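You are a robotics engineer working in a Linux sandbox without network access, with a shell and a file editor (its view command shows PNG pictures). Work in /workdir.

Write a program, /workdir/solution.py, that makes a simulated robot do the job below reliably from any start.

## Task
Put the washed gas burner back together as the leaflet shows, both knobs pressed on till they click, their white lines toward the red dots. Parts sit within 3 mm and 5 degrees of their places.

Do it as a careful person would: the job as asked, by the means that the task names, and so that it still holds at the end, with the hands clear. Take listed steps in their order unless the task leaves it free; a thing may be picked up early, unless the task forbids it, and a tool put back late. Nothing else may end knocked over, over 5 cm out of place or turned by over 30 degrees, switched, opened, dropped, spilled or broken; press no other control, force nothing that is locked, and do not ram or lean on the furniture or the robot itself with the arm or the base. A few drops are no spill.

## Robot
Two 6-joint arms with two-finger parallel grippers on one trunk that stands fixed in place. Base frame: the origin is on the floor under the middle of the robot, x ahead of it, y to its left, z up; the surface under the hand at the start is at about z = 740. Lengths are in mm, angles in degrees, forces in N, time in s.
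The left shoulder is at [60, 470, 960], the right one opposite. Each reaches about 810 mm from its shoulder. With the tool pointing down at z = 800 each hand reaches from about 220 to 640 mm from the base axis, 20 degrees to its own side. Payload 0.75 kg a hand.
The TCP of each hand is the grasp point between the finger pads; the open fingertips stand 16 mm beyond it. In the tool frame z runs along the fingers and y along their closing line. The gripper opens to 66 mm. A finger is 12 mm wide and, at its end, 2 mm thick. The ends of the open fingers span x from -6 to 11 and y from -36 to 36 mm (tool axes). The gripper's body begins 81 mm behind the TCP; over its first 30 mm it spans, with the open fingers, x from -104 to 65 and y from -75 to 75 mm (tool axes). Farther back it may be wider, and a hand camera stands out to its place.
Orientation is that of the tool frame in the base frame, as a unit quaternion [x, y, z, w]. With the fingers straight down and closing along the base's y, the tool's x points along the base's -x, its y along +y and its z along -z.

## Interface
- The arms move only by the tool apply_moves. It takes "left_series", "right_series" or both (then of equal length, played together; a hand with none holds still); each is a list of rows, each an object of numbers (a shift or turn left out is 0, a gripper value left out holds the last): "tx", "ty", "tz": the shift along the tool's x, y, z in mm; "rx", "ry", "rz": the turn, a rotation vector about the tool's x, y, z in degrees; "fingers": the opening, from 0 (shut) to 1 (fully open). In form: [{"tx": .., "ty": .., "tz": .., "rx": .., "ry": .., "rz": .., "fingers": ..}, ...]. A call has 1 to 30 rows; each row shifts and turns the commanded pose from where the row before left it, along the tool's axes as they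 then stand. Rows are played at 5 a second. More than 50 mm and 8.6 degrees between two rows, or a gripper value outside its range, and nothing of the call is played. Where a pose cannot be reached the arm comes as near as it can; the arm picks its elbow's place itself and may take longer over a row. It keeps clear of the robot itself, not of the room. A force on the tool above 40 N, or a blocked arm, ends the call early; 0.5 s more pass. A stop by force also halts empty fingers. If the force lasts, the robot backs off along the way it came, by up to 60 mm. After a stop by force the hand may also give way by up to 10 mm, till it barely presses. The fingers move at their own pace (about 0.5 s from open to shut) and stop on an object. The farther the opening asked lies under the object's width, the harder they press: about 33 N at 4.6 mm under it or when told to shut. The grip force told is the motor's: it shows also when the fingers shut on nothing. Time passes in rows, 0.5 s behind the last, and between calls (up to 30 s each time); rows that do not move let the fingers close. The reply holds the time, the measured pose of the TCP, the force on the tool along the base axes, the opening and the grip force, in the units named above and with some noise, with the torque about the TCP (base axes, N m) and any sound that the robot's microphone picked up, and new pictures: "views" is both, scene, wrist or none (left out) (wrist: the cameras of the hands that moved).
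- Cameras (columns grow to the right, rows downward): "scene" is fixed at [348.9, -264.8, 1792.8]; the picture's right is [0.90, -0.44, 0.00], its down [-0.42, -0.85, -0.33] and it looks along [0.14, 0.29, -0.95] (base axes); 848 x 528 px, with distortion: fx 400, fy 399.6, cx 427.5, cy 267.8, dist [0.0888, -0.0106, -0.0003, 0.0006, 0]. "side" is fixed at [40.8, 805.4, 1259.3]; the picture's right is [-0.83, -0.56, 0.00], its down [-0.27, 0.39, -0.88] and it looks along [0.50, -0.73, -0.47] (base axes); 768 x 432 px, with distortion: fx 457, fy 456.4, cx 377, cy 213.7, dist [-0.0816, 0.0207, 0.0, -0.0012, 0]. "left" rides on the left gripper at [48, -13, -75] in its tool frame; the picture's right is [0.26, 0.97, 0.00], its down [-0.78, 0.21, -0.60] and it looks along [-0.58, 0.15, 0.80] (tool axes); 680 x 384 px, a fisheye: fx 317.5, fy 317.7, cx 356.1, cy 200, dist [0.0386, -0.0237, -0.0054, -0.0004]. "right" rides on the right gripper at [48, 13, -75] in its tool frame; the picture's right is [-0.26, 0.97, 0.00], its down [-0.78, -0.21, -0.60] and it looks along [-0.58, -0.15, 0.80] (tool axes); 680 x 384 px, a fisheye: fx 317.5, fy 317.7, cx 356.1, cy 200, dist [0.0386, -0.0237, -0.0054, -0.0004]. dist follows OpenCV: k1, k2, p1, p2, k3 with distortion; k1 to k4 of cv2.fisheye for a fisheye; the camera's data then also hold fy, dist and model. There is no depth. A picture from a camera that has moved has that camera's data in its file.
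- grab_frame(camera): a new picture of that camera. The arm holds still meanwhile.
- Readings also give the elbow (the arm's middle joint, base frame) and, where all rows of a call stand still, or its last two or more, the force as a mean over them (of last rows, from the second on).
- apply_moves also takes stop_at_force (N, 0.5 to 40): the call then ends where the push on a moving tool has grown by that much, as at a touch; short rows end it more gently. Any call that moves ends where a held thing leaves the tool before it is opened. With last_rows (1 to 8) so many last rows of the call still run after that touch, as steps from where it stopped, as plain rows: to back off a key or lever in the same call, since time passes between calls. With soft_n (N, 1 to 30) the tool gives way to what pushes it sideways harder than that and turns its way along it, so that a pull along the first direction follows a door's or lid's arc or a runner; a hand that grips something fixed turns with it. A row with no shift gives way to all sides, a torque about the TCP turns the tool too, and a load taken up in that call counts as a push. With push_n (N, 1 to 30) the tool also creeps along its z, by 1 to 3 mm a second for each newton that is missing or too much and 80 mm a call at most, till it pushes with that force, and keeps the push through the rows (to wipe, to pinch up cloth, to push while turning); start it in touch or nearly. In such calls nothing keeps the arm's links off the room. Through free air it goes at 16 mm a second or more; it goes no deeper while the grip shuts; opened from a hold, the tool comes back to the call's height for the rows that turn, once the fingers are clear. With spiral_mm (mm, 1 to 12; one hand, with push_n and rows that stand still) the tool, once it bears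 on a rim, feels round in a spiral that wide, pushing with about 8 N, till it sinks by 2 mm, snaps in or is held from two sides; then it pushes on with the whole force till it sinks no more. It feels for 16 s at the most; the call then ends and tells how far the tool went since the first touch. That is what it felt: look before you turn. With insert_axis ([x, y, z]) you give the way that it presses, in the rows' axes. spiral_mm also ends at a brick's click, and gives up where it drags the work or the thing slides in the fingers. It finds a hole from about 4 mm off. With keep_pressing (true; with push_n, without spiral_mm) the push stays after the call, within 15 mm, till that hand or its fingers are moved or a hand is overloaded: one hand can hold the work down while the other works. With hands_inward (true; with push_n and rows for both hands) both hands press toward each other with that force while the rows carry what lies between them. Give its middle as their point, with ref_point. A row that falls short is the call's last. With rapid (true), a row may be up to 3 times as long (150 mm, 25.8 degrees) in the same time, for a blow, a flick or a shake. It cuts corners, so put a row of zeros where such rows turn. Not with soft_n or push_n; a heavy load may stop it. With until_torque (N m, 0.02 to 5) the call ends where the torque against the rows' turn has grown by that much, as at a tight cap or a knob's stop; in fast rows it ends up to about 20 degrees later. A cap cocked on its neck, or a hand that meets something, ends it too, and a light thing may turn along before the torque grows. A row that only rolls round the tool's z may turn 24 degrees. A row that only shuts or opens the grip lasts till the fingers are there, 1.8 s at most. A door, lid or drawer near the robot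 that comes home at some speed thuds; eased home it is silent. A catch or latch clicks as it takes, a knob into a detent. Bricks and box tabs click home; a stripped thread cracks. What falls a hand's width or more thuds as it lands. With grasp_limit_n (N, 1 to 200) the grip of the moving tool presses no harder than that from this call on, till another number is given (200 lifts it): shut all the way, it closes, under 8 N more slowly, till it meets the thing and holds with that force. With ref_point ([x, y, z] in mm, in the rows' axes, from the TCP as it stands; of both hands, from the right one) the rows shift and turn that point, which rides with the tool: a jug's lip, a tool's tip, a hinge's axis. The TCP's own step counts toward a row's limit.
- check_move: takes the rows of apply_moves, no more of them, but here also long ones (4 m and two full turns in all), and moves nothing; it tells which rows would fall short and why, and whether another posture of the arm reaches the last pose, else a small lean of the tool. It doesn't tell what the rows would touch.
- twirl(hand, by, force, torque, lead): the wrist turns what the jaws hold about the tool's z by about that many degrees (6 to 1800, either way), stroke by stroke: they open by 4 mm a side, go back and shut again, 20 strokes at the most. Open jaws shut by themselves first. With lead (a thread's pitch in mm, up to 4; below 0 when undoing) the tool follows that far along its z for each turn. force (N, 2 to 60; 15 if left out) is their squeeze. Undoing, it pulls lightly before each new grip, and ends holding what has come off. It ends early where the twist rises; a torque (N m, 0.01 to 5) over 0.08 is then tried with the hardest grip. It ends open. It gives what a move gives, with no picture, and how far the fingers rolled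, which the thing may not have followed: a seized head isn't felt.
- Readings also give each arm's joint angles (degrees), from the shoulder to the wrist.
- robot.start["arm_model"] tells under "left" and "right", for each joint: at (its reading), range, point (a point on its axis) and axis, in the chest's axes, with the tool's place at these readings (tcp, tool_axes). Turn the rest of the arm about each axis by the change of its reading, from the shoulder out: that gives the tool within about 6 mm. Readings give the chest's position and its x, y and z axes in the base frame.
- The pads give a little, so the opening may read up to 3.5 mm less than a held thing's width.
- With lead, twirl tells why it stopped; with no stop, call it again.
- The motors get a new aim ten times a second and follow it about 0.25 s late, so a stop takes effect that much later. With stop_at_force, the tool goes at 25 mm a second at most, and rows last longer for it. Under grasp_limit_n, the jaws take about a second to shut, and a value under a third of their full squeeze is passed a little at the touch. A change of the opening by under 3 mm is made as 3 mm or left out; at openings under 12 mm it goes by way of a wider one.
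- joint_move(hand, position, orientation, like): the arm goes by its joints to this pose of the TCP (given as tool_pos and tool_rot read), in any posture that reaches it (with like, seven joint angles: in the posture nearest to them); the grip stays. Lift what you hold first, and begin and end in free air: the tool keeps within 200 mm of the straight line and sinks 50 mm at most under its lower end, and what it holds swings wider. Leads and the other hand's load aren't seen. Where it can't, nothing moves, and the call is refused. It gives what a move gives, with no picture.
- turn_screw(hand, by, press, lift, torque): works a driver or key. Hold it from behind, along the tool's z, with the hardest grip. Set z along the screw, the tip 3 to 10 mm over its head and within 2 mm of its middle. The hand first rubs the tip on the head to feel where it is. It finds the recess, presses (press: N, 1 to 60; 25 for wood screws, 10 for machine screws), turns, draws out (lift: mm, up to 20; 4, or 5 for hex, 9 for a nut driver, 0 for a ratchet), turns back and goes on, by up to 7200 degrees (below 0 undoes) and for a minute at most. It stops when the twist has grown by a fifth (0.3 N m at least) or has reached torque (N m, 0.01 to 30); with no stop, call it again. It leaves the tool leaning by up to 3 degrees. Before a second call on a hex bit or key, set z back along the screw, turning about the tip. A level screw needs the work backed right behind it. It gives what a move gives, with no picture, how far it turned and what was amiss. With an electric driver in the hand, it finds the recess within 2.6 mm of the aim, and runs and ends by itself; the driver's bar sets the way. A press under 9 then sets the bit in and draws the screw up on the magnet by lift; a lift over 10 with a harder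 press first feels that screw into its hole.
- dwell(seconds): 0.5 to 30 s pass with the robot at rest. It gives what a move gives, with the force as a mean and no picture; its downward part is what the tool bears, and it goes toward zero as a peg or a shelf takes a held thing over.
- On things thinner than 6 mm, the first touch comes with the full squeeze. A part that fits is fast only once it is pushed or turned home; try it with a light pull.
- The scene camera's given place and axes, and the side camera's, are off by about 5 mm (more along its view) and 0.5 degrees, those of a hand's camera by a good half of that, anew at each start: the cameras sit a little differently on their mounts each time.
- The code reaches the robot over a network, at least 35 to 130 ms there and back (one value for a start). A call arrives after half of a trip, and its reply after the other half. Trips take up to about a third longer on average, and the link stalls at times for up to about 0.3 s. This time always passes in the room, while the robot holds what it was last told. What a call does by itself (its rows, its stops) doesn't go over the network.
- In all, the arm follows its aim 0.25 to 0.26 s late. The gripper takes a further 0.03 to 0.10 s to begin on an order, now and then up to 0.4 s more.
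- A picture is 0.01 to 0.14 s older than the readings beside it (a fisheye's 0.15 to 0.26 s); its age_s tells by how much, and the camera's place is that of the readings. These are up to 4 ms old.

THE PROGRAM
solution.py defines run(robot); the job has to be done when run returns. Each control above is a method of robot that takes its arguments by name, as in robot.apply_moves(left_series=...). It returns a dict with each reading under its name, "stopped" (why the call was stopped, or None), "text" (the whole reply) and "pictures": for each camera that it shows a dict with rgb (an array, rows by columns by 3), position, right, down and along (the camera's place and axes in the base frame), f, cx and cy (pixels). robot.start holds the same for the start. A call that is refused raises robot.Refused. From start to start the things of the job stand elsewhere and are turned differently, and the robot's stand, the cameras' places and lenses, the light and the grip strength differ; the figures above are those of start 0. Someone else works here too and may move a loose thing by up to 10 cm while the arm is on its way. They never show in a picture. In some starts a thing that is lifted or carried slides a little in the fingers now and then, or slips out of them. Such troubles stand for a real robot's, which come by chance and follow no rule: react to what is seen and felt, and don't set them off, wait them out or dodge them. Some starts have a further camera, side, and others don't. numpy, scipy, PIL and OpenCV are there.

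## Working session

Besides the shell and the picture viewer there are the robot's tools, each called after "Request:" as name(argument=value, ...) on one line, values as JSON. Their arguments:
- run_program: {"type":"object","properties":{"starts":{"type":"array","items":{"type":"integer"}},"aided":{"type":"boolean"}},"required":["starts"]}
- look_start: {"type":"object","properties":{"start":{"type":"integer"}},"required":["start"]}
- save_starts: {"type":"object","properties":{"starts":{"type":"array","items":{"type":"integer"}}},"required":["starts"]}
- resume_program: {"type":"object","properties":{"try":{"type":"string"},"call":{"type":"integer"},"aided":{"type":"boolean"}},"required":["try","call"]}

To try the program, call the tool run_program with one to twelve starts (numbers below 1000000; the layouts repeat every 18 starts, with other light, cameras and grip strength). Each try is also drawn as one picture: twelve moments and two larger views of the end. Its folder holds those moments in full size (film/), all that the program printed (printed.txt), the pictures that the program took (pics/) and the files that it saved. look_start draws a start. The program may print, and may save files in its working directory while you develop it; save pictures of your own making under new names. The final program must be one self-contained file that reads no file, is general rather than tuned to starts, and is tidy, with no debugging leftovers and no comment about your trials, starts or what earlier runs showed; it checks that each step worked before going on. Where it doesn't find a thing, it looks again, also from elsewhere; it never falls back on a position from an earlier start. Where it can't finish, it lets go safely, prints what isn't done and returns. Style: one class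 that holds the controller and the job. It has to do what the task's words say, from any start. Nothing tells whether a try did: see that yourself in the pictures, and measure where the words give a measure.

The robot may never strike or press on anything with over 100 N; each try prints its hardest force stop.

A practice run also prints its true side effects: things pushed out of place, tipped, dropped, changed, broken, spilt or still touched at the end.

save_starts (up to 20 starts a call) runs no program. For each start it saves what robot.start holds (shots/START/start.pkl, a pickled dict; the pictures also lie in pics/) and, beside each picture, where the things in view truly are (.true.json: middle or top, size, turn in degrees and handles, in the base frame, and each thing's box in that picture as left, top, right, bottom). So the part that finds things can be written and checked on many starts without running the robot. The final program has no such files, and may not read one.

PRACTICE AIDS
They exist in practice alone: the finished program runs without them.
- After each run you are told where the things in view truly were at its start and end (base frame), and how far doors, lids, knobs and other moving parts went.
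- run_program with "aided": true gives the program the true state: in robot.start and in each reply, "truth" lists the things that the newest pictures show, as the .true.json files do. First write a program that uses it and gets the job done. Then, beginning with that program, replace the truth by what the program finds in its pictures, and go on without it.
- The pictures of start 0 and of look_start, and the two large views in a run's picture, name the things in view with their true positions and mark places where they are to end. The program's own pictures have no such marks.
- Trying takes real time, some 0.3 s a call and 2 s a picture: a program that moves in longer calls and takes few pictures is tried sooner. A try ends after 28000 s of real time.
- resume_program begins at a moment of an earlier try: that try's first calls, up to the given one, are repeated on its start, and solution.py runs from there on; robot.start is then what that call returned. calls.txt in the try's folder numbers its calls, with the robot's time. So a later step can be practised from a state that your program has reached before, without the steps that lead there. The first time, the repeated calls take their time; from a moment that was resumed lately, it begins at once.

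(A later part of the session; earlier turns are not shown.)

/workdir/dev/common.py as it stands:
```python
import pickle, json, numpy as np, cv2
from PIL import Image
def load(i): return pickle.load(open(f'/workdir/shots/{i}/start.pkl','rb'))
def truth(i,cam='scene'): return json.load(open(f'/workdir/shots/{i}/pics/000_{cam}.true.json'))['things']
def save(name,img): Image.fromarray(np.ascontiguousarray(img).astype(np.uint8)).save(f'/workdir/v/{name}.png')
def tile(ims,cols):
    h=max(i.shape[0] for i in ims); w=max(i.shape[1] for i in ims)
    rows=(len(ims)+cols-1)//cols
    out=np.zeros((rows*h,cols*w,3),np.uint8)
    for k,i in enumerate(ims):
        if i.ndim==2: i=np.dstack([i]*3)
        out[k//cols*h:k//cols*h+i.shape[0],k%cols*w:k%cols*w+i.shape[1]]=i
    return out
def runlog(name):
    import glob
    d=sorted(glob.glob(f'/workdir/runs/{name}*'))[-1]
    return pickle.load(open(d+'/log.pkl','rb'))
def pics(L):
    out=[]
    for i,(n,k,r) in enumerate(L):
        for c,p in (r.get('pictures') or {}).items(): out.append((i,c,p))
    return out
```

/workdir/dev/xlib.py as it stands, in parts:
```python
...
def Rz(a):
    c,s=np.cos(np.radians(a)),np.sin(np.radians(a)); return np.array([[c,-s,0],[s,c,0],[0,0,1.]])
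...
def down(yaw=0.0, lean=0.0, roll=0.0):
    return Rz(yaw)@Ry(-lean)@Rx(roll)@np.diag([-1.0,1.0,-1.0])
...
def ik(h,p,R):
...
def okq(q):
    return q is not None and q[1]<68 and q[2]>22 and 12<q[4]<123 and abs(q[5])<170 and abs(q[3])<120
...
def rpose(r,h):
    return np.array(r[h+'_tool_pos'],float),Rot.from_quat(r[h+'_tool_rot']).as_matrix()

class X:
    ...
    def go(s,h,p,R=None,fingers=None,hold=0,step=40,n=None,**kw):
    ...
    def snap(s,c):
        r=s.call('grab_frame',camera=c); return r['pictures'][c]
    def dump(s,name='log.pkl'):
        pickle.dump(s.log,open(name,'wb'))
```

View /workdir/v/a.png

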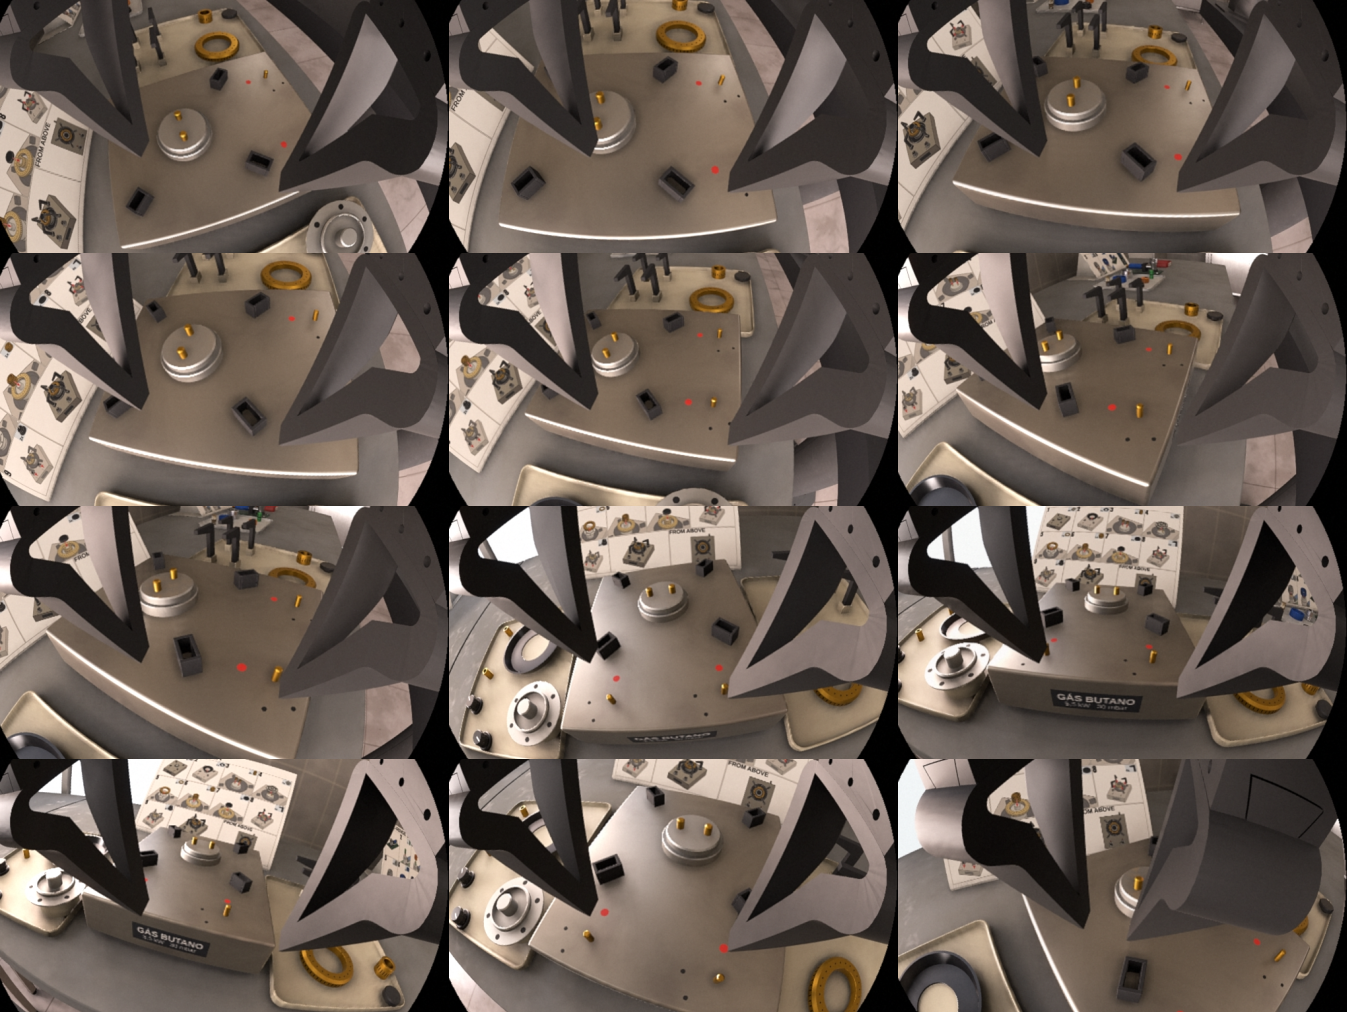

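```bash
cd /workdir/dev; cat >> common.py <<'EOF'
def camT(p):
    R=np.array([p['right'],p['down'],p['along']],float).T
    u,_,v=np.linalg.svd(R); T=np.eye(4); T[:3,:3]=u@v; T[:3,3]=p['position']; return T
def proj_c(p,X):
    X=np.asarray(X,float); d=p['dist']
    x,y,z=X[...,0],X[...,1],X[...,2]
    if p['model']=='fisheye':
        r=np.hypot(x,y)+1e-9; t=np.arctan2(r,z); t2=t*t
        s=t*(1+t2*(d[0]+t2*(d[1]+t2*(d[2]+t2*d[3]))))/r
        u,v=x*s,y*s
    else:
        x=x/z;y=y/z;r2=x*x+y*y; k=1+r2*(d[0]+r2*(d[1]+r2*d[4]))
        u=x*k+2*d[2]*x*y+d[3]*(r2+2*x*x); v=y*k+d[2]*(r2+2*y*y)+2*d[3]*x*y
    return np.stack([p['cx']+p['f']*u,p['cy']+p['fy']*v],-1)
def proj(p,X,T=None):
    if T is None: T=camT(p)
    return proj_c(p,(np.asarray(X,float)-T[:3,3])@T[:3,:3])
def rays_c(p,uv):
    uv=np.asarray(uv,float); d=p['dist']
    a=np.stack([(uv[...,0]-p['cx'])/p['f'],(uv[...,1]-p['cy'])/p['fy']],-1)
    rd=np.linalg.norm(a,axis=-1)+1e-9; t=rd.copy()
    for _ in range(20):
        t2=t*t; t=rd/(1+t2*(d[0]+t2*(d[1]+t2*(d[2]+t2*d[3]))))
    return np.concatenate([a*(np.sin(t)/rd)[...,None],np.cos(t)[...,None]],-1)
def rect(p,O,ex,ey,nx,ny,T=None):
    g=np.asarray(O,float)+np.arange(nx)[None,:,None]*np.asarray(ex,float)+np.arange(ny)[:,None,None]*np.asarray(ey,float)
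    uv=proj(p,g,T).astype(np.float32)
    return cv2.remap(p['rgb'],uv[...,0],uv[...,1],cv2.INTER_CUBIC)
EOF
python3 -c "
from common import *
from xlib import Rz
ims=[]
for i in (2,5,6,13,15,16):
    s=load(i); t=truth(i)[0]; R=Rz(t['yaw']+90); c=np.array(t['centre']); c[2]=802
    k=0.75
    im=rect(s['pictures']['scene'],c+R@[170,130,0],R@[0,-k,0],R@[-k,0,0],int(260/k),int(340/k))
    for g in range(-150,171,50): cv2.line(im,(0,int((170-g)/k)),(8,int((170-g)/k)),(0,255,0))
    for g in range(-100,101,50): cv2.line(im,(int((130-g)/k),0),(int((130-g)/k),8),(0,255,0))
    ims.append(im)
save('a',tile(ims,3))
"
```

```text
(no output)
```

View /workdir/v/a.png

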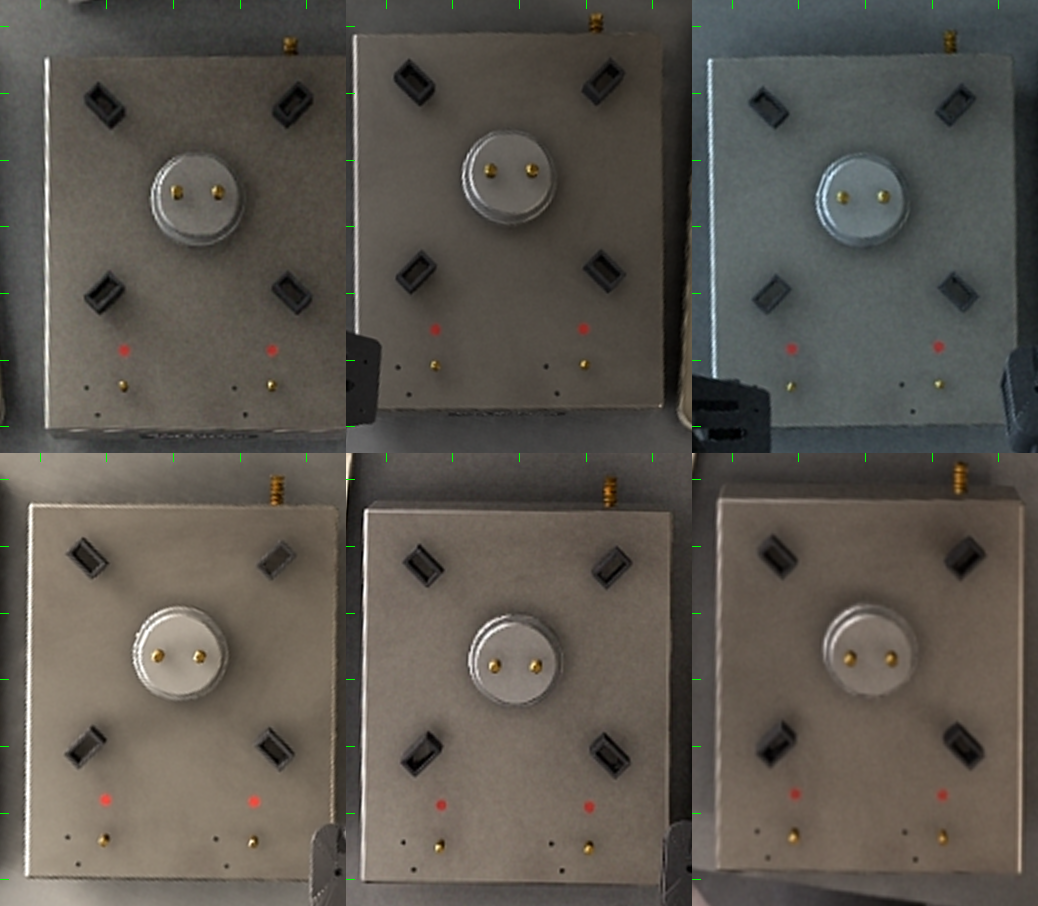

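```bash
cd /workdir/dev; cat > vis.py <<'EOF'
import numpy as np, cv2
from scipy.spatial.transform import Rotation as Rot
from scipy.ndimage import map_coordinates
from common import camT, proj_c, rays_c
from xlib import Rz,Ry,Rx
def pose(p=(0,0,0),R=None):
    T=np.eye(4); T[:3,3]=p
    if R is not None: T[:3,:3]=R
    return T
def inv(T): return pose(-T[:3,:3].T@T[:3,3],T[:3,:3].T)
def app(T,P): return np.asarray(P,float)@T[:3,:3].T+T[:3,3]
def twist(v): return pose(v[:3],Rot.from_rotvec(v[3:],degrees=True).as_matrix())
def untwist(T): return np.r_[T[:3,3],Rot.from_matrix(T[:3,:3]).as_rotvec(degrees=True)]
def unit(v): return v/(np.linalg.norm(v,axis=-1,keepdims=True)+1e-12)

def loft(rings,closed):
    """rings: (k,n,3); returns V and quads"""
    k,n,_=rings.shape; i,j=np.meshgrid(np.arange(k if closed else k-1),np.arange(n),indexing='ij')
    Q=np.stack([i*n+j,i*n+(j+1)%n,(i+1)%k*n+(j+1)%n,(i+1)%k*n+j],-1).reshape(-1,4)
    return rings.reshape(-1,3),Q
def mesh(rings,kind,closed=False):
    V,Q=loft(rings,closed)
    N=unit(np.cross(V[Q[:,2]]-V[Q[:,0]],V[Q[:,3]]-V[Q[:,1]]))
    E={}
    for f,q in enumerate(Q):
        for a,b in zip(q,np.roll(q,-1)): E.setdefault((min(a,b),max(a,b)),[]).append((f,a,b))
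    ed=np.array([[v[0][1],v[0][2],v[0][0],v[1][0]] for v in E.values() if len(v)==2])
    return dict(V=V,Q=Q,N=N,E=ed,kind=kind)
def lathe(profile,kind,at=(0,0,0),n=32,closed=False):
    """profile runs from bottom axis outward, up, and inward"""
    pr=np.array(profile,float); a=np.arange(n)*2*np.pi/n; r=np.maximum(pr[:,:1],1e-3)*(1+(np.pi/n)**2/3)
    return mesh(np.stack([r*np.cos(a),r*np.sin(a),pr[:,1:]+0*a],-1)+at,kind,closed)
def block(layers,kind,T=np.eye(4)):
    """layers: (x0,x1,halfy,z)"""
    rings=np.array([[[x0,-y,z],[x1,-y,z],[x1,y,z],[x0,y,z]] for x0,x1,y,z in layers],float)
    return mesh(app(T,rings),kind)
def box(x0,x1,y,z0,z1,kind,T=np.eye(4)):
    m=(x0+x1)/2
    return block([(m-1e-3,m+1e-3,1e-3,z0),(x0,x1,y,z0),(x0,x1,y,z1),(m-1e-3,m+1e-3,1e-3,z1)],kind,T)
def disc(r,at,kind): return lathe([(0,-0.01),(r,0),(0,0.01)],kind,at,n=16)

def outline(m,eye,step):
    """silhouette samples: edge vertex idx a,b, fraction t (edge runs so that the solid lies to a fixed side)"""
    V,Q,N,E=m['V'],m['Q'],m['N'],m['E']
    front=np.einsum('ij,ij->i',N,eye-V[Q[:,0]])>0
    e=E[front[E[:,2]]!=front[E[:,3]]]
    ab=np.where(front[e[:,2]][:,None],e[:,:2],e[:,1::-1])
    ang=np.linalg.norm(unit(V[ab[:,0]]-eye)-unit(V[ab[:,1]]-eye),axis=1)
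    cum=np.r_[0,np.cumsum(ang)]; s=np.arange(step/2,cum[-1],step)
    k=np.searchsorted(cum,s)-1
    return ab[k],(s-cum[k])/ang[k]
def hidden(m,eye,P,slack=0.0):
    V,Q,N=m['V']-eye,m['Q'],m['N']; D=P-eye
    c=V.mean(0); rad=np.linalg.norm(V-c,axis=1).max(); out=np.zeros(len(P),bool)
    near=np.linalg.norm(np.cross(unit(D),c),axis=1)<rad
    if not near.any(): return out
    off=np.einsum('ij,ij->i',N,V[Q[:,0]]); f=off<0; Q=Q[f]; D=D[near]
    hit=D@N[f].T<off[f]-slack
    for k in range(4): hit&=D@np.cross(V[Q[:,k]],V[Q[:,(k+1)%4]]).T<=0
    out[near]=hit.any(1); return out
def maps(p):
    if 'maps' not in p:
        c=p['rgb'].astype(np.float32); g=c.reshape(-1,3); ok=(g.min(1)>25)&(g.max(1)<245)
        w=np.exp(np.median(np.log(g[ok]/g[ok].mean(1,keepdims=True)),0)); c=c/w.astype(np.float32)
        c=cv2.GaussianBlur(c,(0,0),0.6); s=c.sum(2)+45
        p['maps']=dict(dark=-np.log(s+30),gold=3*(c[...,0]*.6+c[...,1]*.4-c[...,2])/s,red=4*(c[...,0]-c[...,1])/s)
    return p['maps']
def samp(im,uv):
    sh=uv.shape[:-1]; u=uv.reshape(-1,2).astype(np.float32)
    return map_coordinates(im,[u[:,1],u[:,0]],order=1,mode='nearest').reshape(sh)
def samples(p,T,meshes,others=(),step=3.0,mask=None):
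    """T: object->camera."""
    eye=inv(T)[:3,3]; out=[]
    for mi,m in enumerate(meshes):
        if not m['kind']: continue
        ab,t=outline(m,eye,step/p['f'])
        if len(t)==0: continue
        A,B=m['V'][ab[:,0]],m['V'][ab[:,1]]; P=A+(B-A)*t[:,None]
        out.append((P,unit(B-A),np.full(len(t),mi),ab,t))
    P,D,M,ab,t=[np.concatenate(x) for x in zip(*out)]
    side=unit(np.cross(D,eye-P)); dist=np.linalg.norm(P-eye,axis=1,keepdims=True)
    probe=P+side*dist*1.2/p['f']
    ok=np.ones(len(P),bool); far=eye+(probe-eye)*3
    for mi,m in enumerate(meshes):
        ok&=~hidden(m,eye,probe,0.3)
        same=np.array([meshes[k]['kind']==m['kind'] for k in range(len(meshes))])[M]
        if m['kind']: ok[same]&=~hidden(m,eye,far[same])
    for To,ms in others:
        X=inv(To)@T
        for m in ms: ok&=~hidden(m,app(X,eye),app(X,probe),0.3)
    uv=proj_c(p,app(T,P)); n=unit(proj_c(p,app(T,probe))-uv)
    tg=unit(proj_c(p,app(T,P+0.1*D))-uv); n=unit(n-tg*np.sum(n*tg,1,keepdims=True))
    h,w=p['rgb'].shape[:2]
    ok&=(uv[:,0]>4)&(uv[:,0]<w-5)&(uv[:,1]>4)&(uv[:,1]<h-5)
    if p['model']=='fisheye': ok&=np.hypot(uv[:,0]-p['cx'],uv[:,1]-p['cy'])<318
    if mask is not None: ok&=samp(mask,uv)<0.5
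    return dict(P=P[ok],uv=uv[ok],n=n[ok],M=M[ok],ab=ab[ok],t=t[ok],kind=np.array([meshes[k]['kind'] for k in M[ok]]))
def strength(p,S,uv,n,kind):
    mp=maps(p)
    g=lambda k: samp(mp[k],uv-0.7*n)-samp(mp[k],uv+0.7*n)
    if kind=='any': return np.hypot(g('dark'),g('gold'))
    if kind=='steel': return np.hypot(g('dark'),3*np.minimum(g('gold'),0))
    return g(kind)
def seek(p,S,reach):
    d=np.arange(-reach-1,reach+1.01,0.25); off=np.zeros(len(S['uv'])); st=np.zeros(len(off))
    for kind in set(S['kind']):
        k=S['kind']==kind; n=S['n'][k][:,None]; uv=S['uv'][k][:,None]+n*d[None,:,None]; tg=n[...,::-1]*[1,-1]
        g=sum(strength(p,S,uv+tg*a,n,kind) for a in (-.8,0,.8))/3
        g=cv2.GaussianBlur(g,(7,1),1.5)
        pk=(g[:,1:-1]>=g[:,:-2])&(g[:,1:-1]>g[:,2:])
        sc=np.where(pk,np.sqrt(np.maximum(g[:,1:-1],0))*np.exp(-0.5*(d[1:-1]/reach)**2),0); j=sc.argmax(1)+1; i=np.arange(len(j))
        a,b,c=g[i,j-1],g[i,j],g[i,j+1]
        off[k]=d[j]+0.25*np.clip(0.5*(a-c)/(a-2*b+c-1e-9),-1,1); st[k]=np.where(sc.max(1)>0,b,0)
    return off,st
def jac(p,T,S):
    J=np.zeros((len(S['P']),6))
    for k in range(6):
        v=np.zeros(6); v[k]=1e-2
        J[:,k]=np.sum((proj_c(p,app(T@twist(v),S['P']))-S['uv'])*S['n'],1)/1e-2
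    return J
def fit(p,T0,meshes,sig,others=(),mask=None,reaches=(6,4,3,2,1.5,1.5),start=None):
    T=T0 if start is None else start; W=np.diag(1/np.array(sig,float)**2)
    for reach in reaches:
        S=samples(p,T,meshes,others,mask=mask)
        if len(S['P'])<8: return T,0,S,np.zeros((6,6))
        off,st=seek(p,S,reach); J=jac(p,T,S); w0=np.clip((st-0.03)/0.12,0,1); x=np.zeros(6); e=untwist(inv(T0)@T)
        for it in range(6):
            r=off-J@x; w=w0/(1+(r/(0.3*reach))**2)**2
            H=J.T@(J*w[:,None]); x=np.linalg.solve(H+W,J.T@(w*off)-W@e)
        T=T@twist(x)
    S['off'],S['st'],S['w'],S['r']=off,st,w,off-J@x
    return T,np.mean((np.abs(S['r'])<1)&(st>0.05)),S,H
def score(p,S,shifts):
    tot=np.zeros(len(shifts))
    for kind in set(S['kind']):
        k=S['kind']==kind; uv=S['uv'][k][None]+shifts[:,None]; n=S['n'][k][None]
        tot+=np.clip(strength(p,S,uv,1.5*n,kind),-0.25,0.25).sum(1)
    return tot
def draw(p,S,z=2):
    im=cv2.resize(p['rgb'],None,fx=z,fy=z,interpolation=cv2.INTER_CUBIC)
    for i,u in enumerate(S['uv']):
        good='r' not in S or (abs(S['r'][i])<1 and S['st'][i]>0.05)
        x,y=np.round((u+0.5)*z-0.5).astype(int); cv2.circle(im,(int(x),int(y)),0 if z<3 else 1,(0,255,0) if good else (255,0,255),-1)
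    return im
EOF
python3 -c "
from common import *
P=[p for p in pics(runlog('003_start3'))+pics(runlog('003_start13')) if p[1]=='left']
L=runlog('003_start3')
P3=[p for p in pics(L) if p[1]=='left']
def ed(ps):
    gx=np.mean([cv2.Sobel(np.log(p['rgb'].mean(2)+15),cv2.CV_64F,1,0) for p in ps],0); gy=np.mean([cv2.Sobel(np.log(p['rgb'].mean(2)+15),cv2.CV_64F,0,1) for p in ps],0)
    return np.hypot(gx,gy)
ims=[P3[k][2]['rgb'] for k in (-6,-5,-4,-2)]
out=[]
for im in ims:
    im=im.copy()
    for x in range(0,680,50): im[:6,x]=(0,255,0); 
    for y in range(0,384,50): im[y,:6]=(0,255,0)
    im[::50,::50]=(0,255,0); im[1::50,::50]=(0,255,0); im[::50,1::50]=(0,255,0);im[1::50,1::50]=(0,255,0)
    out.append(im)
save('a',tile(out,2))
print([L[P3[k][0]-1][2]['left_opening'] for k in (-6,-5,-4,-2)])
"
```

```text
[66.0, 39.9, 20.1, 0.0]
```

View /workdir/v/a.png

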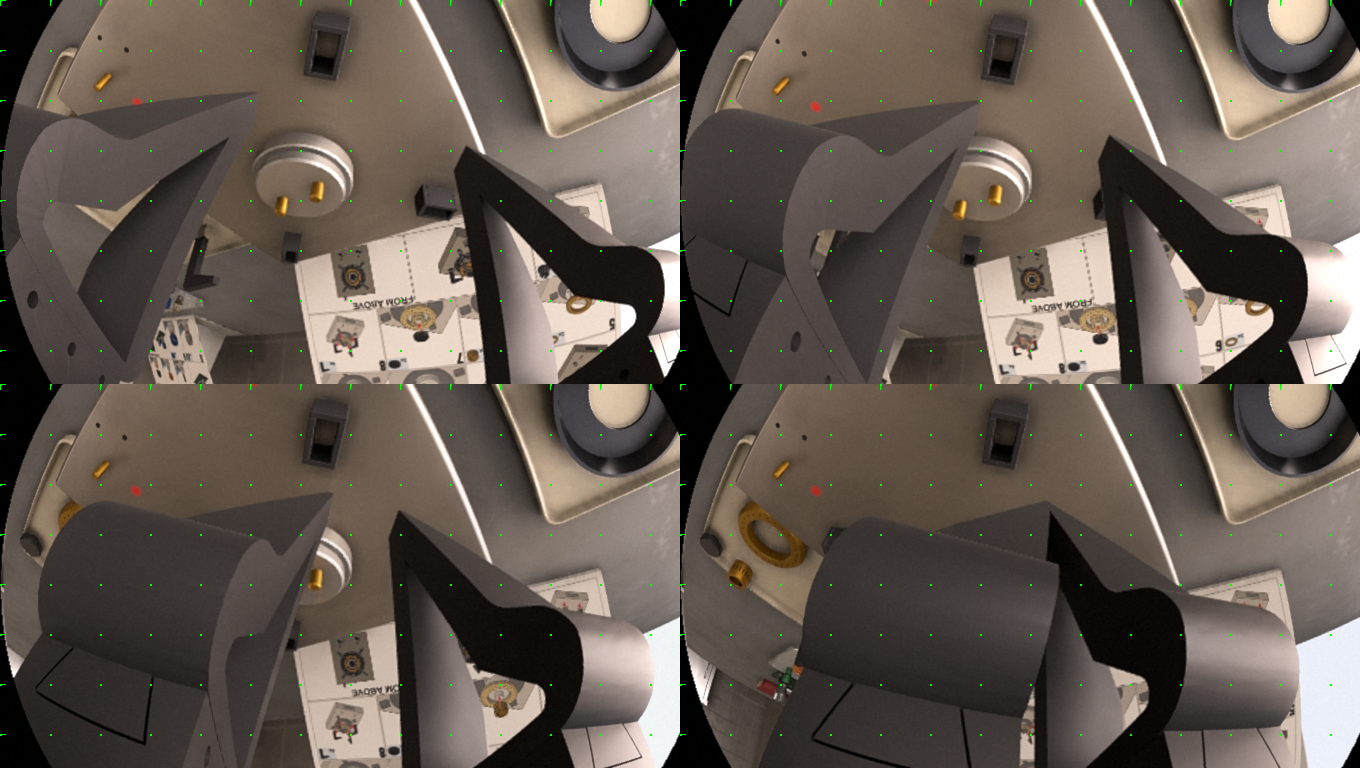

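```bash
cd /workdir/dev; cat >> vis.py <<'EOF'
from xlib import rpose,qread
def reading(L,i):
    while 'left_tool_pos' not in L[i][2]: i-=1
    return L[i][2]
def mount(L,h):
    """nominal camera in tool frame"""
    Ts=[]
    for i,(n,k,r) in enumerate(L):
        if h in (r.get('pictures') or {}): Ts.append(inv(pose(*rpose(reading(L,i),h)))@camT(r['pictures'][h]))
    d=np.median([untwist(inv(Ts[0])@T) for T in Ts],0); return Ts[0]@twist(d)
EOF
python3 -c "
from common import *
from vis import *
np.set_printoptions(precision=3,suppress=True,linewidth=150)
L=runlog('003_start3'); M=mount(L,'left'); print(M); print(mount(L,'right')); print(mount(runlog('003_start13'),'left'))
p=L[0][2]['pictures']['left']
def tri(name,obs):
    A=np.zeros((3,3));b=np.zeros(3);rs=[]
    for sg,op,uv in obs:
        d=M[:3,:3]@rays_c(p,uv); o=M[:3,3]-[0,sg*op/2,0]
        d=d*[1,sg,1]; o=o*[1,sg,1]
        Pm=np.eye(3)-np.outer(d,d); A+=Pm; b+=Pm@o; rs.append((Pm,o))
    X=np.linalg.solve(A,b); print(name,X.round(1),[round(np.linalg.norm(Pm@(X-o)),1) for Pm,o in rs])
tri('tipA',[(-1,66,(257,93)),(-1,39.9,(299,101)),(-1,20.1,(333,108)),(-1,0,(369,118))])
tri('tipB',[(1,66,(466,146)),(1,39.9,(429,135)),(1,20.1,(400,127)),(1,0,(369,118))])
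tri('tipB far',[(1,66,(454,172)),(1,39.9,(418,160)),(1,20.1,(389,152))])
tri('window apex A',[(-1,66,(230,137)),(-1,39.9,(282,147))])
tri('window apex B',[(1,66,(482,196)),(1,39.9,(443,183)),(1,20.1,(408,176))])
tri('window knee B',[(1,66,(565,295)),(1,39.9,(526,291)),(1,20.1,(478,286)),(1,0,(414,277))])
tri('saddle B',[(1,66,(590,247)),(1,39.9,(548,236)),(1,20.1,(503,222)),(1,0,(432,204))])
tri('saddle A',[(-1,66,(122,143)),(-1,39.9,(206,157)),(-1,20.1,(283,170))])
tri('bump B',[(1,66,(660,275)),(1,39.9,(624,268)),(1,20.1,(580,250)),(1,0,(502,232))])
tri('bump A',[(-1,66,(70,117)),(-1,39.9,(160,135)),(-1,20.1,(260,155)),(-1,0,(378,180))])
tri('bump A out',[(-1,39.9,(40,110)),(-1,20.1,(105,117)),(-1,0,(185,134))])
tri('hole A',[(-1,66,(33,299)),(-1,39.9,(116,342))])
tri('win low A',[(-1,66,(126,361)),(-1,39.9,(192,384))])
"
```

```text
[[  0.255  -0.776  -0.577  48.706]
 [  0.967   0.204   0.153 -13.648]
 [ -0.     -0.597   0.803 -74.647]
 [  0.      0.      0.      1.   ]]
[[ -0.257  -0.775  -0.577  47.755]
 [  0.967  -0.206  -0.153  12.811]
 [ -0.001  -0.597   0.802 -75.22 ]
 [  0.      0.      0.      1.   ]]
[[  0.256  -0.776  -0.577  47.404]
 [  0.967   0.206   0.152 -12.521]
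 [  0.001  -0.597   0.802 -74.362]
 [  0.      0.      0.      1.   ]]
tipA [16.4  1.6 11.4] [np.float64(0.3), np.float64(0.3), np.float64(0.4), np.float64(0.4)]
tipB [14.7 -0.7 15. ] [np.float64(0.2), np.float64(0.2), np.float64(0.1), np.float64(0.2)]
tipB far [ 6.4 -2.1 12. ] [np.float64(0.6), np.float64(0.2), np.float64(0.4)]
window apex A [11.4  2.1 -8. ] [np.float64(0.1), np.float64(0.1)]
window apex B [ 9.7  0.7 -5.2] [np.float64(0.4), np.float64(0.4), np.float64(0.1)]
window knee B [ 15.8   4.4 -44.9] [np.float64(0.9), np.float64(0.8), np.float64(0.5), np.float64(0.5)]
saddle B [ 26.9   2.8 -42.6] [np.float64(0.9), np.float64(0.5), np.float64(0.8), np.float64(0.8)]
saddle A [ 27.    7.2 -42.1] [np.float64(0.4), np.float64(0.1), np.float64(0.4)]
bump B [ 34.6   3.1 -56.3] [np.float64(0.8), np.float64(0.5), np.float64(0.6), np.float64(0.7)]
bump A [ 34.3   8.1 -50.9] [np.float64(0.3), np.float64(0.3), np.float64(0.3), np.float64(0.3)]
bump A out [ 35.3  25.1 -51.5] [np.float64(0.3), np.float64(0.5), np.float64(0.2)]
hole A [ 18.8  10.  -64.3] [np.float64(0.1), np.float64(0.1)]
win low A [ -7.    7.4 -58.5] [np.float64(0.1), np.float64(0.1)]
```

```bash
cd /workdir/dev; python3 -c "
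from common import *
a=load(17)['pictures']['side']['rgb']; b=load(13)['pictures']['side']['rgb']; c=load(6)['pictures']['side']['rgb'];d=load(9)['pictures']['side']['rgb']
save('a',tile([a,b,c,d],2))
"
```

```text
(no output)
```

View /workdir/v/a.png

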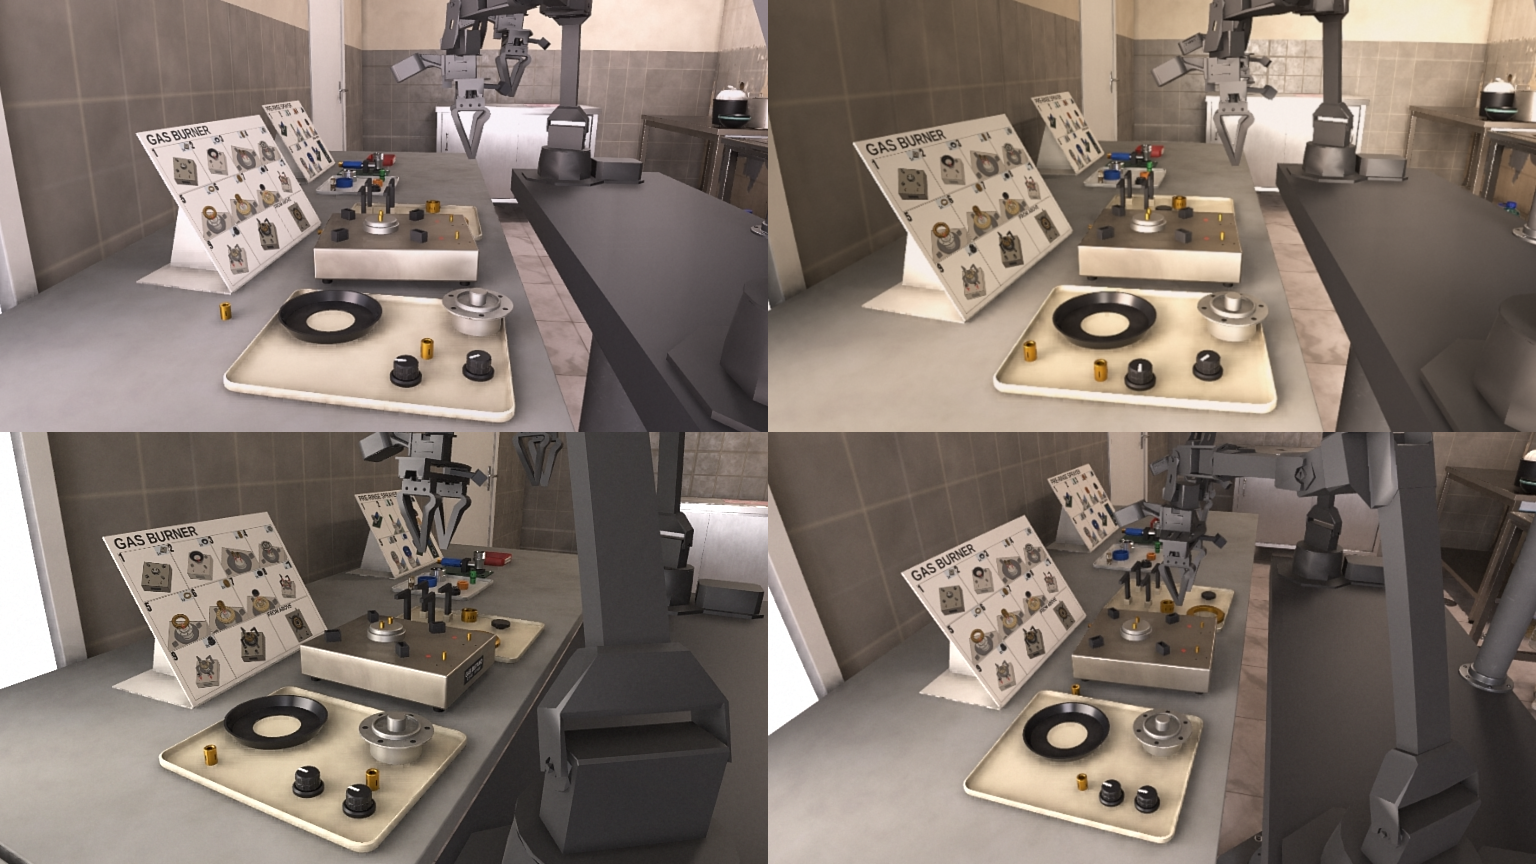

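```bash
cd /workdir; cat > dev/x3.py <<'EOF'
def run(robot):
    x=X(robot)
    TH=robot.start['truth']
    def look(h,c,yaw,lean,dist,up=60,off=0):
        sg=1 if h=='left' else -1
        R=down(yaw,lean); p=np.array(c)-(R@np.array([-0.58,0.15*sg,0.8]))*dist-R@[48,-13*sg,-75]+R@[off,0,0]
        if not okq(ik(h,p,R)): print('skip',c,yaw,lean); return
        if up:
            p0,R0=x.cmd[h]
            x.go(h,[p0[0],p0[1],max(p0[2],880)],R0); x.go(h,[p[0],p[1],max(p[2],880)],R)
        x.go(h,p,R,hold=1); x.snap(h)
    try:
        x.go('left',[330,470,1000],down()); x.go('right',[330,-470,1000],down())
        x.snap('scene')
        x.go('right',[380,-40,960],down())
        x.go('left',[380,250,1000],down(-90,20))
        for p,l in (([380,70,985],54),([380,40,975],54),([380,130,1020],54)):
            x.go('left',p,down(-90,l),hold=2); x.snap('left')
        x.go('left',[380,250,1000],down(-90,20))
        x.go('right',[380,-40,960],down(90))
        x.go('left',[380,70,985],down(-90,54),hold=2); x.snap('left')
        x.go('right',[380,-40,960],down(90),fingers=0,hold=5); x.snap('left')
        x.go('left',[380,250,1000],down(-90,20))
        x.go('right',[330,-470,1000],down(),fingers=1)
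        x.go('left',[500,200,980],down(0,10))
        for p,l in (([610,230,940],20),([610,130,940],20),([620,190,900],20),([600,90,900],25)):
            x.go('left',p,down(0,l),hold=1); x.snap('left')
        x.go('left',[500,250,950],down(0,0))
        for t in TH:
            n=t['name']; c=np.array(t['centre'])
            h='left' if c[1]>100 else 'right'
            if n in('mixer tube','gas knob'): V=[(0,0,135),(0,25,150),(-50,10,140)]
            elif n in('burner head',): V=[(0,0,175),(0,25,200),(-50,-15,170),(0,38,220)]
            elif n in('drip bowl',): V=[(0,0,200),(0,25,200),(-40,10,170)]
            else: continue
            for k,v in enumerate(V): look(h,c,*v,up=k==0)
        x.go('left',[330,470,1000],down())
        for t in TH:
            n=t['name']; c=np.array(t['centre'])
            if n in('flame ring',): V=[(0,0,170),(20,25,170),(30,-15,150)]
            elif n in('burner crown','burner cap'): V=[(0,0,135),(20,25,150),(0,35,170)]
            else: continue
            for k,v in enumerate(V): look('right',c,*v,up=k==0)
        c=np.array([t for t in TH if t['name']=='pan prong'][0]['centre'])
        for k,v in enumerate([(0,30,190),(0,0,200),(60,20,210),(90,20,220),(-20,25,220)]): look('right',c,*v,up=1)
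        x.go('right',[330,-470,1000],down())
    finally:
        x.dump()
EOF
cat dev/xlib.py dev/x3.py > solution.py; sed -i 's/^        print(.t %.1f/        if r["stopped"]: print('"'"'t %.1f/' solution.py; grep -n 'stopped' solution.py | head
```

```text
72:        if r["stopped"]: print('t %.1f'%r['clock'],h,'cmd',p.round(0),'err',(pm-p).round(1),'dq',(qread(r,h)-q).round(1),'F',r[h+'_contact_force'],'op',r[h+'_opening'],r['stopped'] or '')
```

Request:
run_program(starts=[7], aided=true)

```text
start 7: the program ran to its end; ended at 136 s after 113 calls; force stops 0; side effects: none; picture: runs/004_start7/film.png
truly, at the start (base frame, mm): boiling ring middle [475.0, 107.0, 791.0], turned -84.0 degrees; drip bowl middle [520.0, 377.0, 752.0], turned -88.0 degrees; mixer tube middle [467.0, 493.0, 755.0], turned 89.0 degrees; mixer tube middle [538.0, 489.0, 755.0], turned -120.0 degrees; burner head middle [348.0, 370.0, 770.0], turned 125.0 degrees; flame ring middle [423.0, -97.0, 750.0], turned 180.0 degrees; burner crown middle [481.0, -240.0, 757.0], turned -79.0 degrees; burner cap middle [359.0, -232.0, 752.0], turned 20.0 degrees; pan prong middle [526.0, -120.0, 790.0], turned -91.0 degrees; pan prong middle [586.0, -122.0, 790.0], turned -91.0 degrees; pan prong middle [523.0, -220.0, 790.0], turned -91.0 degrees; pan prong middle [583.0, -222.0, 790.0], turned -91.0 degrees; gas knob middle [341.0, 476.0, 756.0], turned -88.0 degrees; gas knob middle [413.0, 478.0, 756.0], turned -88.0 degrees; cream bowl tray middle [459.0, 405.0, 746.0], turned -88.0 degrees; cream prong tray middle [469.0, -179.0, 751.0], turned -91.0 degrees
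truly, at the end (base frame, mm): boiling ring middle [475.0, 107.0, 791.0], turned -84.0 degrees; drip bowl middle [528.0, 382.0, 752.0], turned -89.0 degrees; mixer tube middle [477.0, 501.0, 755.0], turned 88.0 degrees; mixer tube middle [549.0, 493.0, 755.0], turned -121.0 degrees; burner head middle [348.0, 360.0, 770.0], turned 124.0 degrees; flame ring middle [423.0, -97.0, 750.0], turned 180.0 degrees; burner crown middle [481.0, -240.0, 757.0], turned -79.0 degrees; burner cap middle [359.0, -232.0, 752.0], turned 20.0 degrees; pan prong middle [526.0, -120.0, 790.0], turned -91.0 degrees; pan prong middle [586.0, -122.0, 790.0], turned -91.0 degrees; pan prong middle [523.0, -220.0, 790.0], turned -91.0 degrees; pan prong middle [583.0, -222.0, 790.0], turned -91.0 degrees; gas knob middle [352.0, 484.0, 756.0], turned -89.0 degrees; gas knob middle [417.0, 517.0, 756.0], turned -98.0 degrees; cream bowl tray middle [468.0, 411.0, 746.0], turned -89.0 degrees; spray rose middle [590.0, -505.0, 754.0], turned -90.0 degrees
SKIP left [610. 130. 940.] None
SKIP left [600.  90. 900.] [-39.83795182  64.83913951  15.9500383   15.96160814  79.90640868
 -39.96349125]
skip [467. 493. 755.] 0 25
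skip [538. 489. 755.] 0 25
   !! ["left hand out of reach, approached as far as the arm can: row 8 (row 8: the arm would meet the robot's body; short by 10.0 mm and 8.0 degrees)"]
skip [341. 476. 756.] 0 25
skip [413. 478. 756.] 0 25
skip [ 481. -240.  757.] 20 25
```

```bash
cd /workdir/dev; python3 -c "
from common import *
from vis import *
L=runlog('004')
for i,(n,k,r) in enumerate(L):
    if 'short by' in r['text']: print(i,r['cmd'][1],r['left_tool_pos'],r['left_elbow'],r['left_joint angles'])
P=[p for p in pics(L) if p[0]>0]
print([(p[0],p[1][0]) for p in P])
save('a',tile([P[k][2]['rgb'][::-1,::-1] for k in (1,2,4,5,6,7)],2))
"
```

```text
56 [223.09253501 350.         800.58243268] [249.8, 341.8, 798.0] [98.0, 424.3, 1259.9] [50.6, 0.0, 0.0, 160.6, -88.0, 19.2, 123.2]
[(3, 's'), (7, 'l'), (9, 'l'), (11, 'l'), (15, 'l'), (17, 'l'), (22, 'l'), (23, 'l'), (25, 'l'), (26, 'l'), (31, 'l'), (33, 'l'), (35, 'l'), (39, 'l'), (41, 'l'), (45, 'l'), (47, 'l'), (51, 'l'), (53, 'l'), (55, 'l'), (57, 'l'), (61, 'l'), (63, 'l'), (67, 'l'), (69, 'l'), (74, 'r'), (76, 'r'), (78, 'r'), (82, 'r'), (84, 'r'), (88, 'r'), (90, 'r'), (92, 'r'), (96, 'r'), (100, 'r'), (104, 'r'), (108, 'r'), (112, 'r')]
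```

View /workdir/v/a.png

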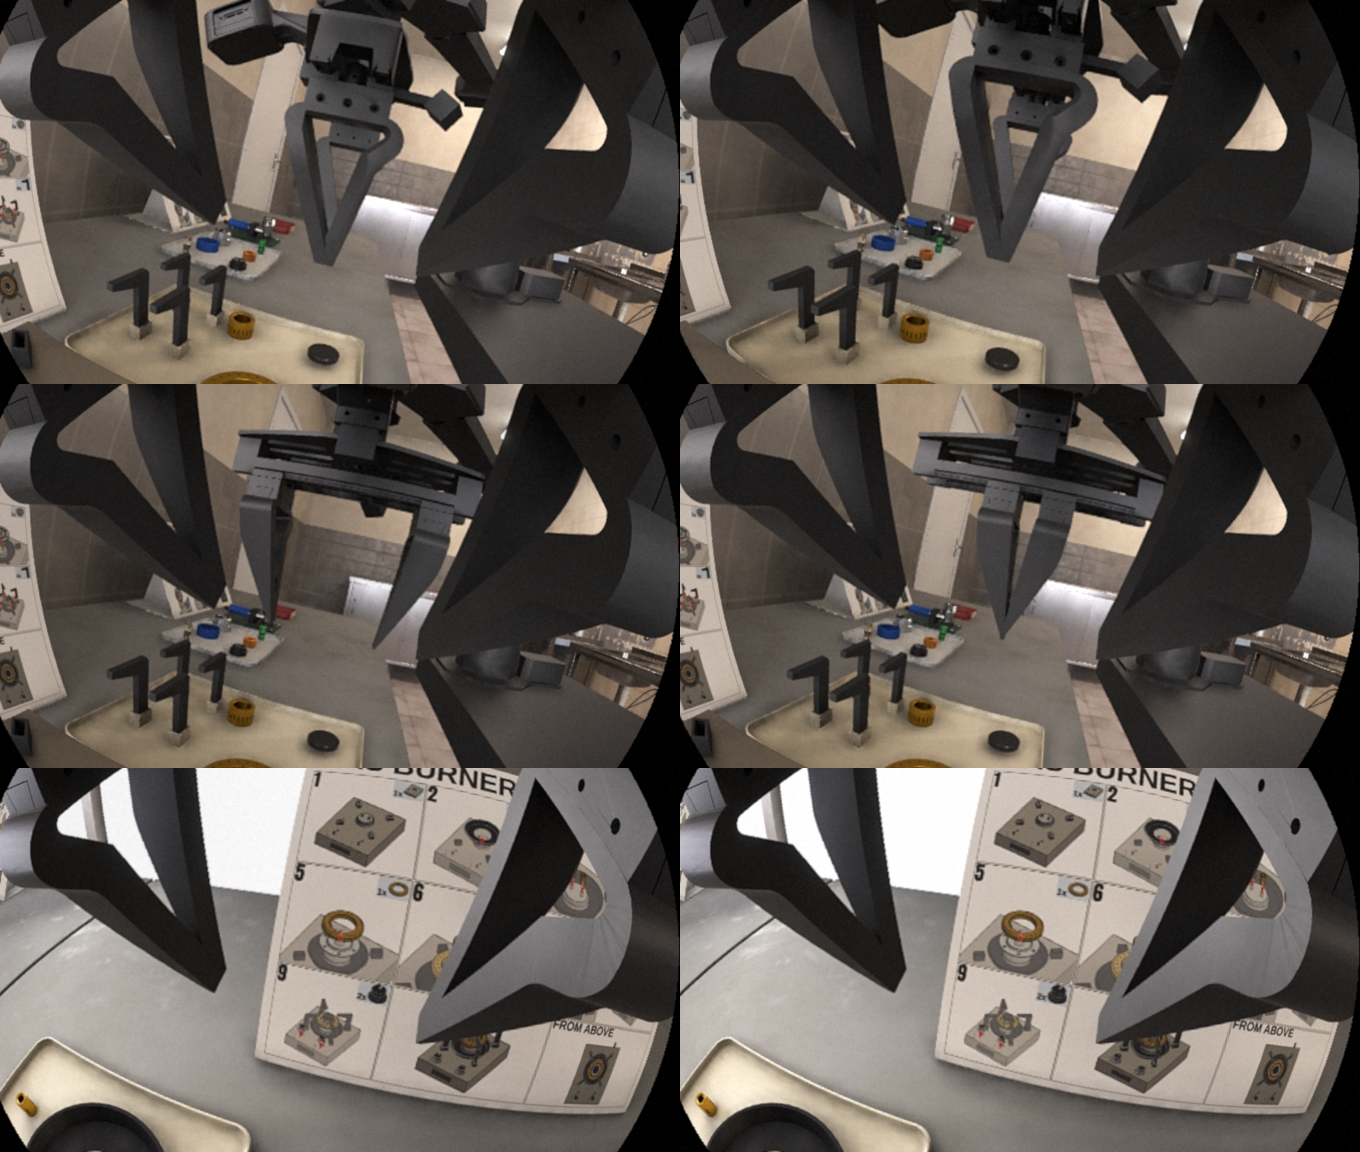

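```bash
cd /workdir/dev; python3 -c "
from common import *
from vis import *
L=runlog('004')
P=[p for p in pics(L) if p[0]>0]
out=[]
k=0.4
for j,ax,off in ((1,0,45),(5,1,15)):
    i,c,p=P[j]; T=pose(*rpose(reading(L,i),'right'))
    e=np.eye(3)[ax]; s=np.sign((inv(T)@camT(p))[1-ax,3]); o=np.eye(3)[1-ax]*off*s
    im=rect(p,app(T,-140*e+o+[0,0,-180]),T[:3,:3]@e*k,T[:3,2]*k,int(260/k),int(220/k))
    im=np.clip(im*1.6,0,255).astype(np.uint8)
    for a in range(-140,120,20):
        for b in range(-180,41,20): cv2.circle(im,(int((a+140)/k),int((b+180)/k)),1 if a and b else 2,(0,255,0) if a and b else (255,0,0),-1)
    out.append(im)
save('a',tile(out,2))
def crop(j):
    return cv2.resize(P[j][2]['rgb'][::-1,::-1][84:304,204:444],None,fx=1.4,fy=1.4,interpolation=cv2.INTER_CUBIC)
save('b',tile([crop(j) for j in (10,11,12,13,14,17,18,19,21,22,26,29,32,33,34,37)],4))
"
```

```text
(no output)
```

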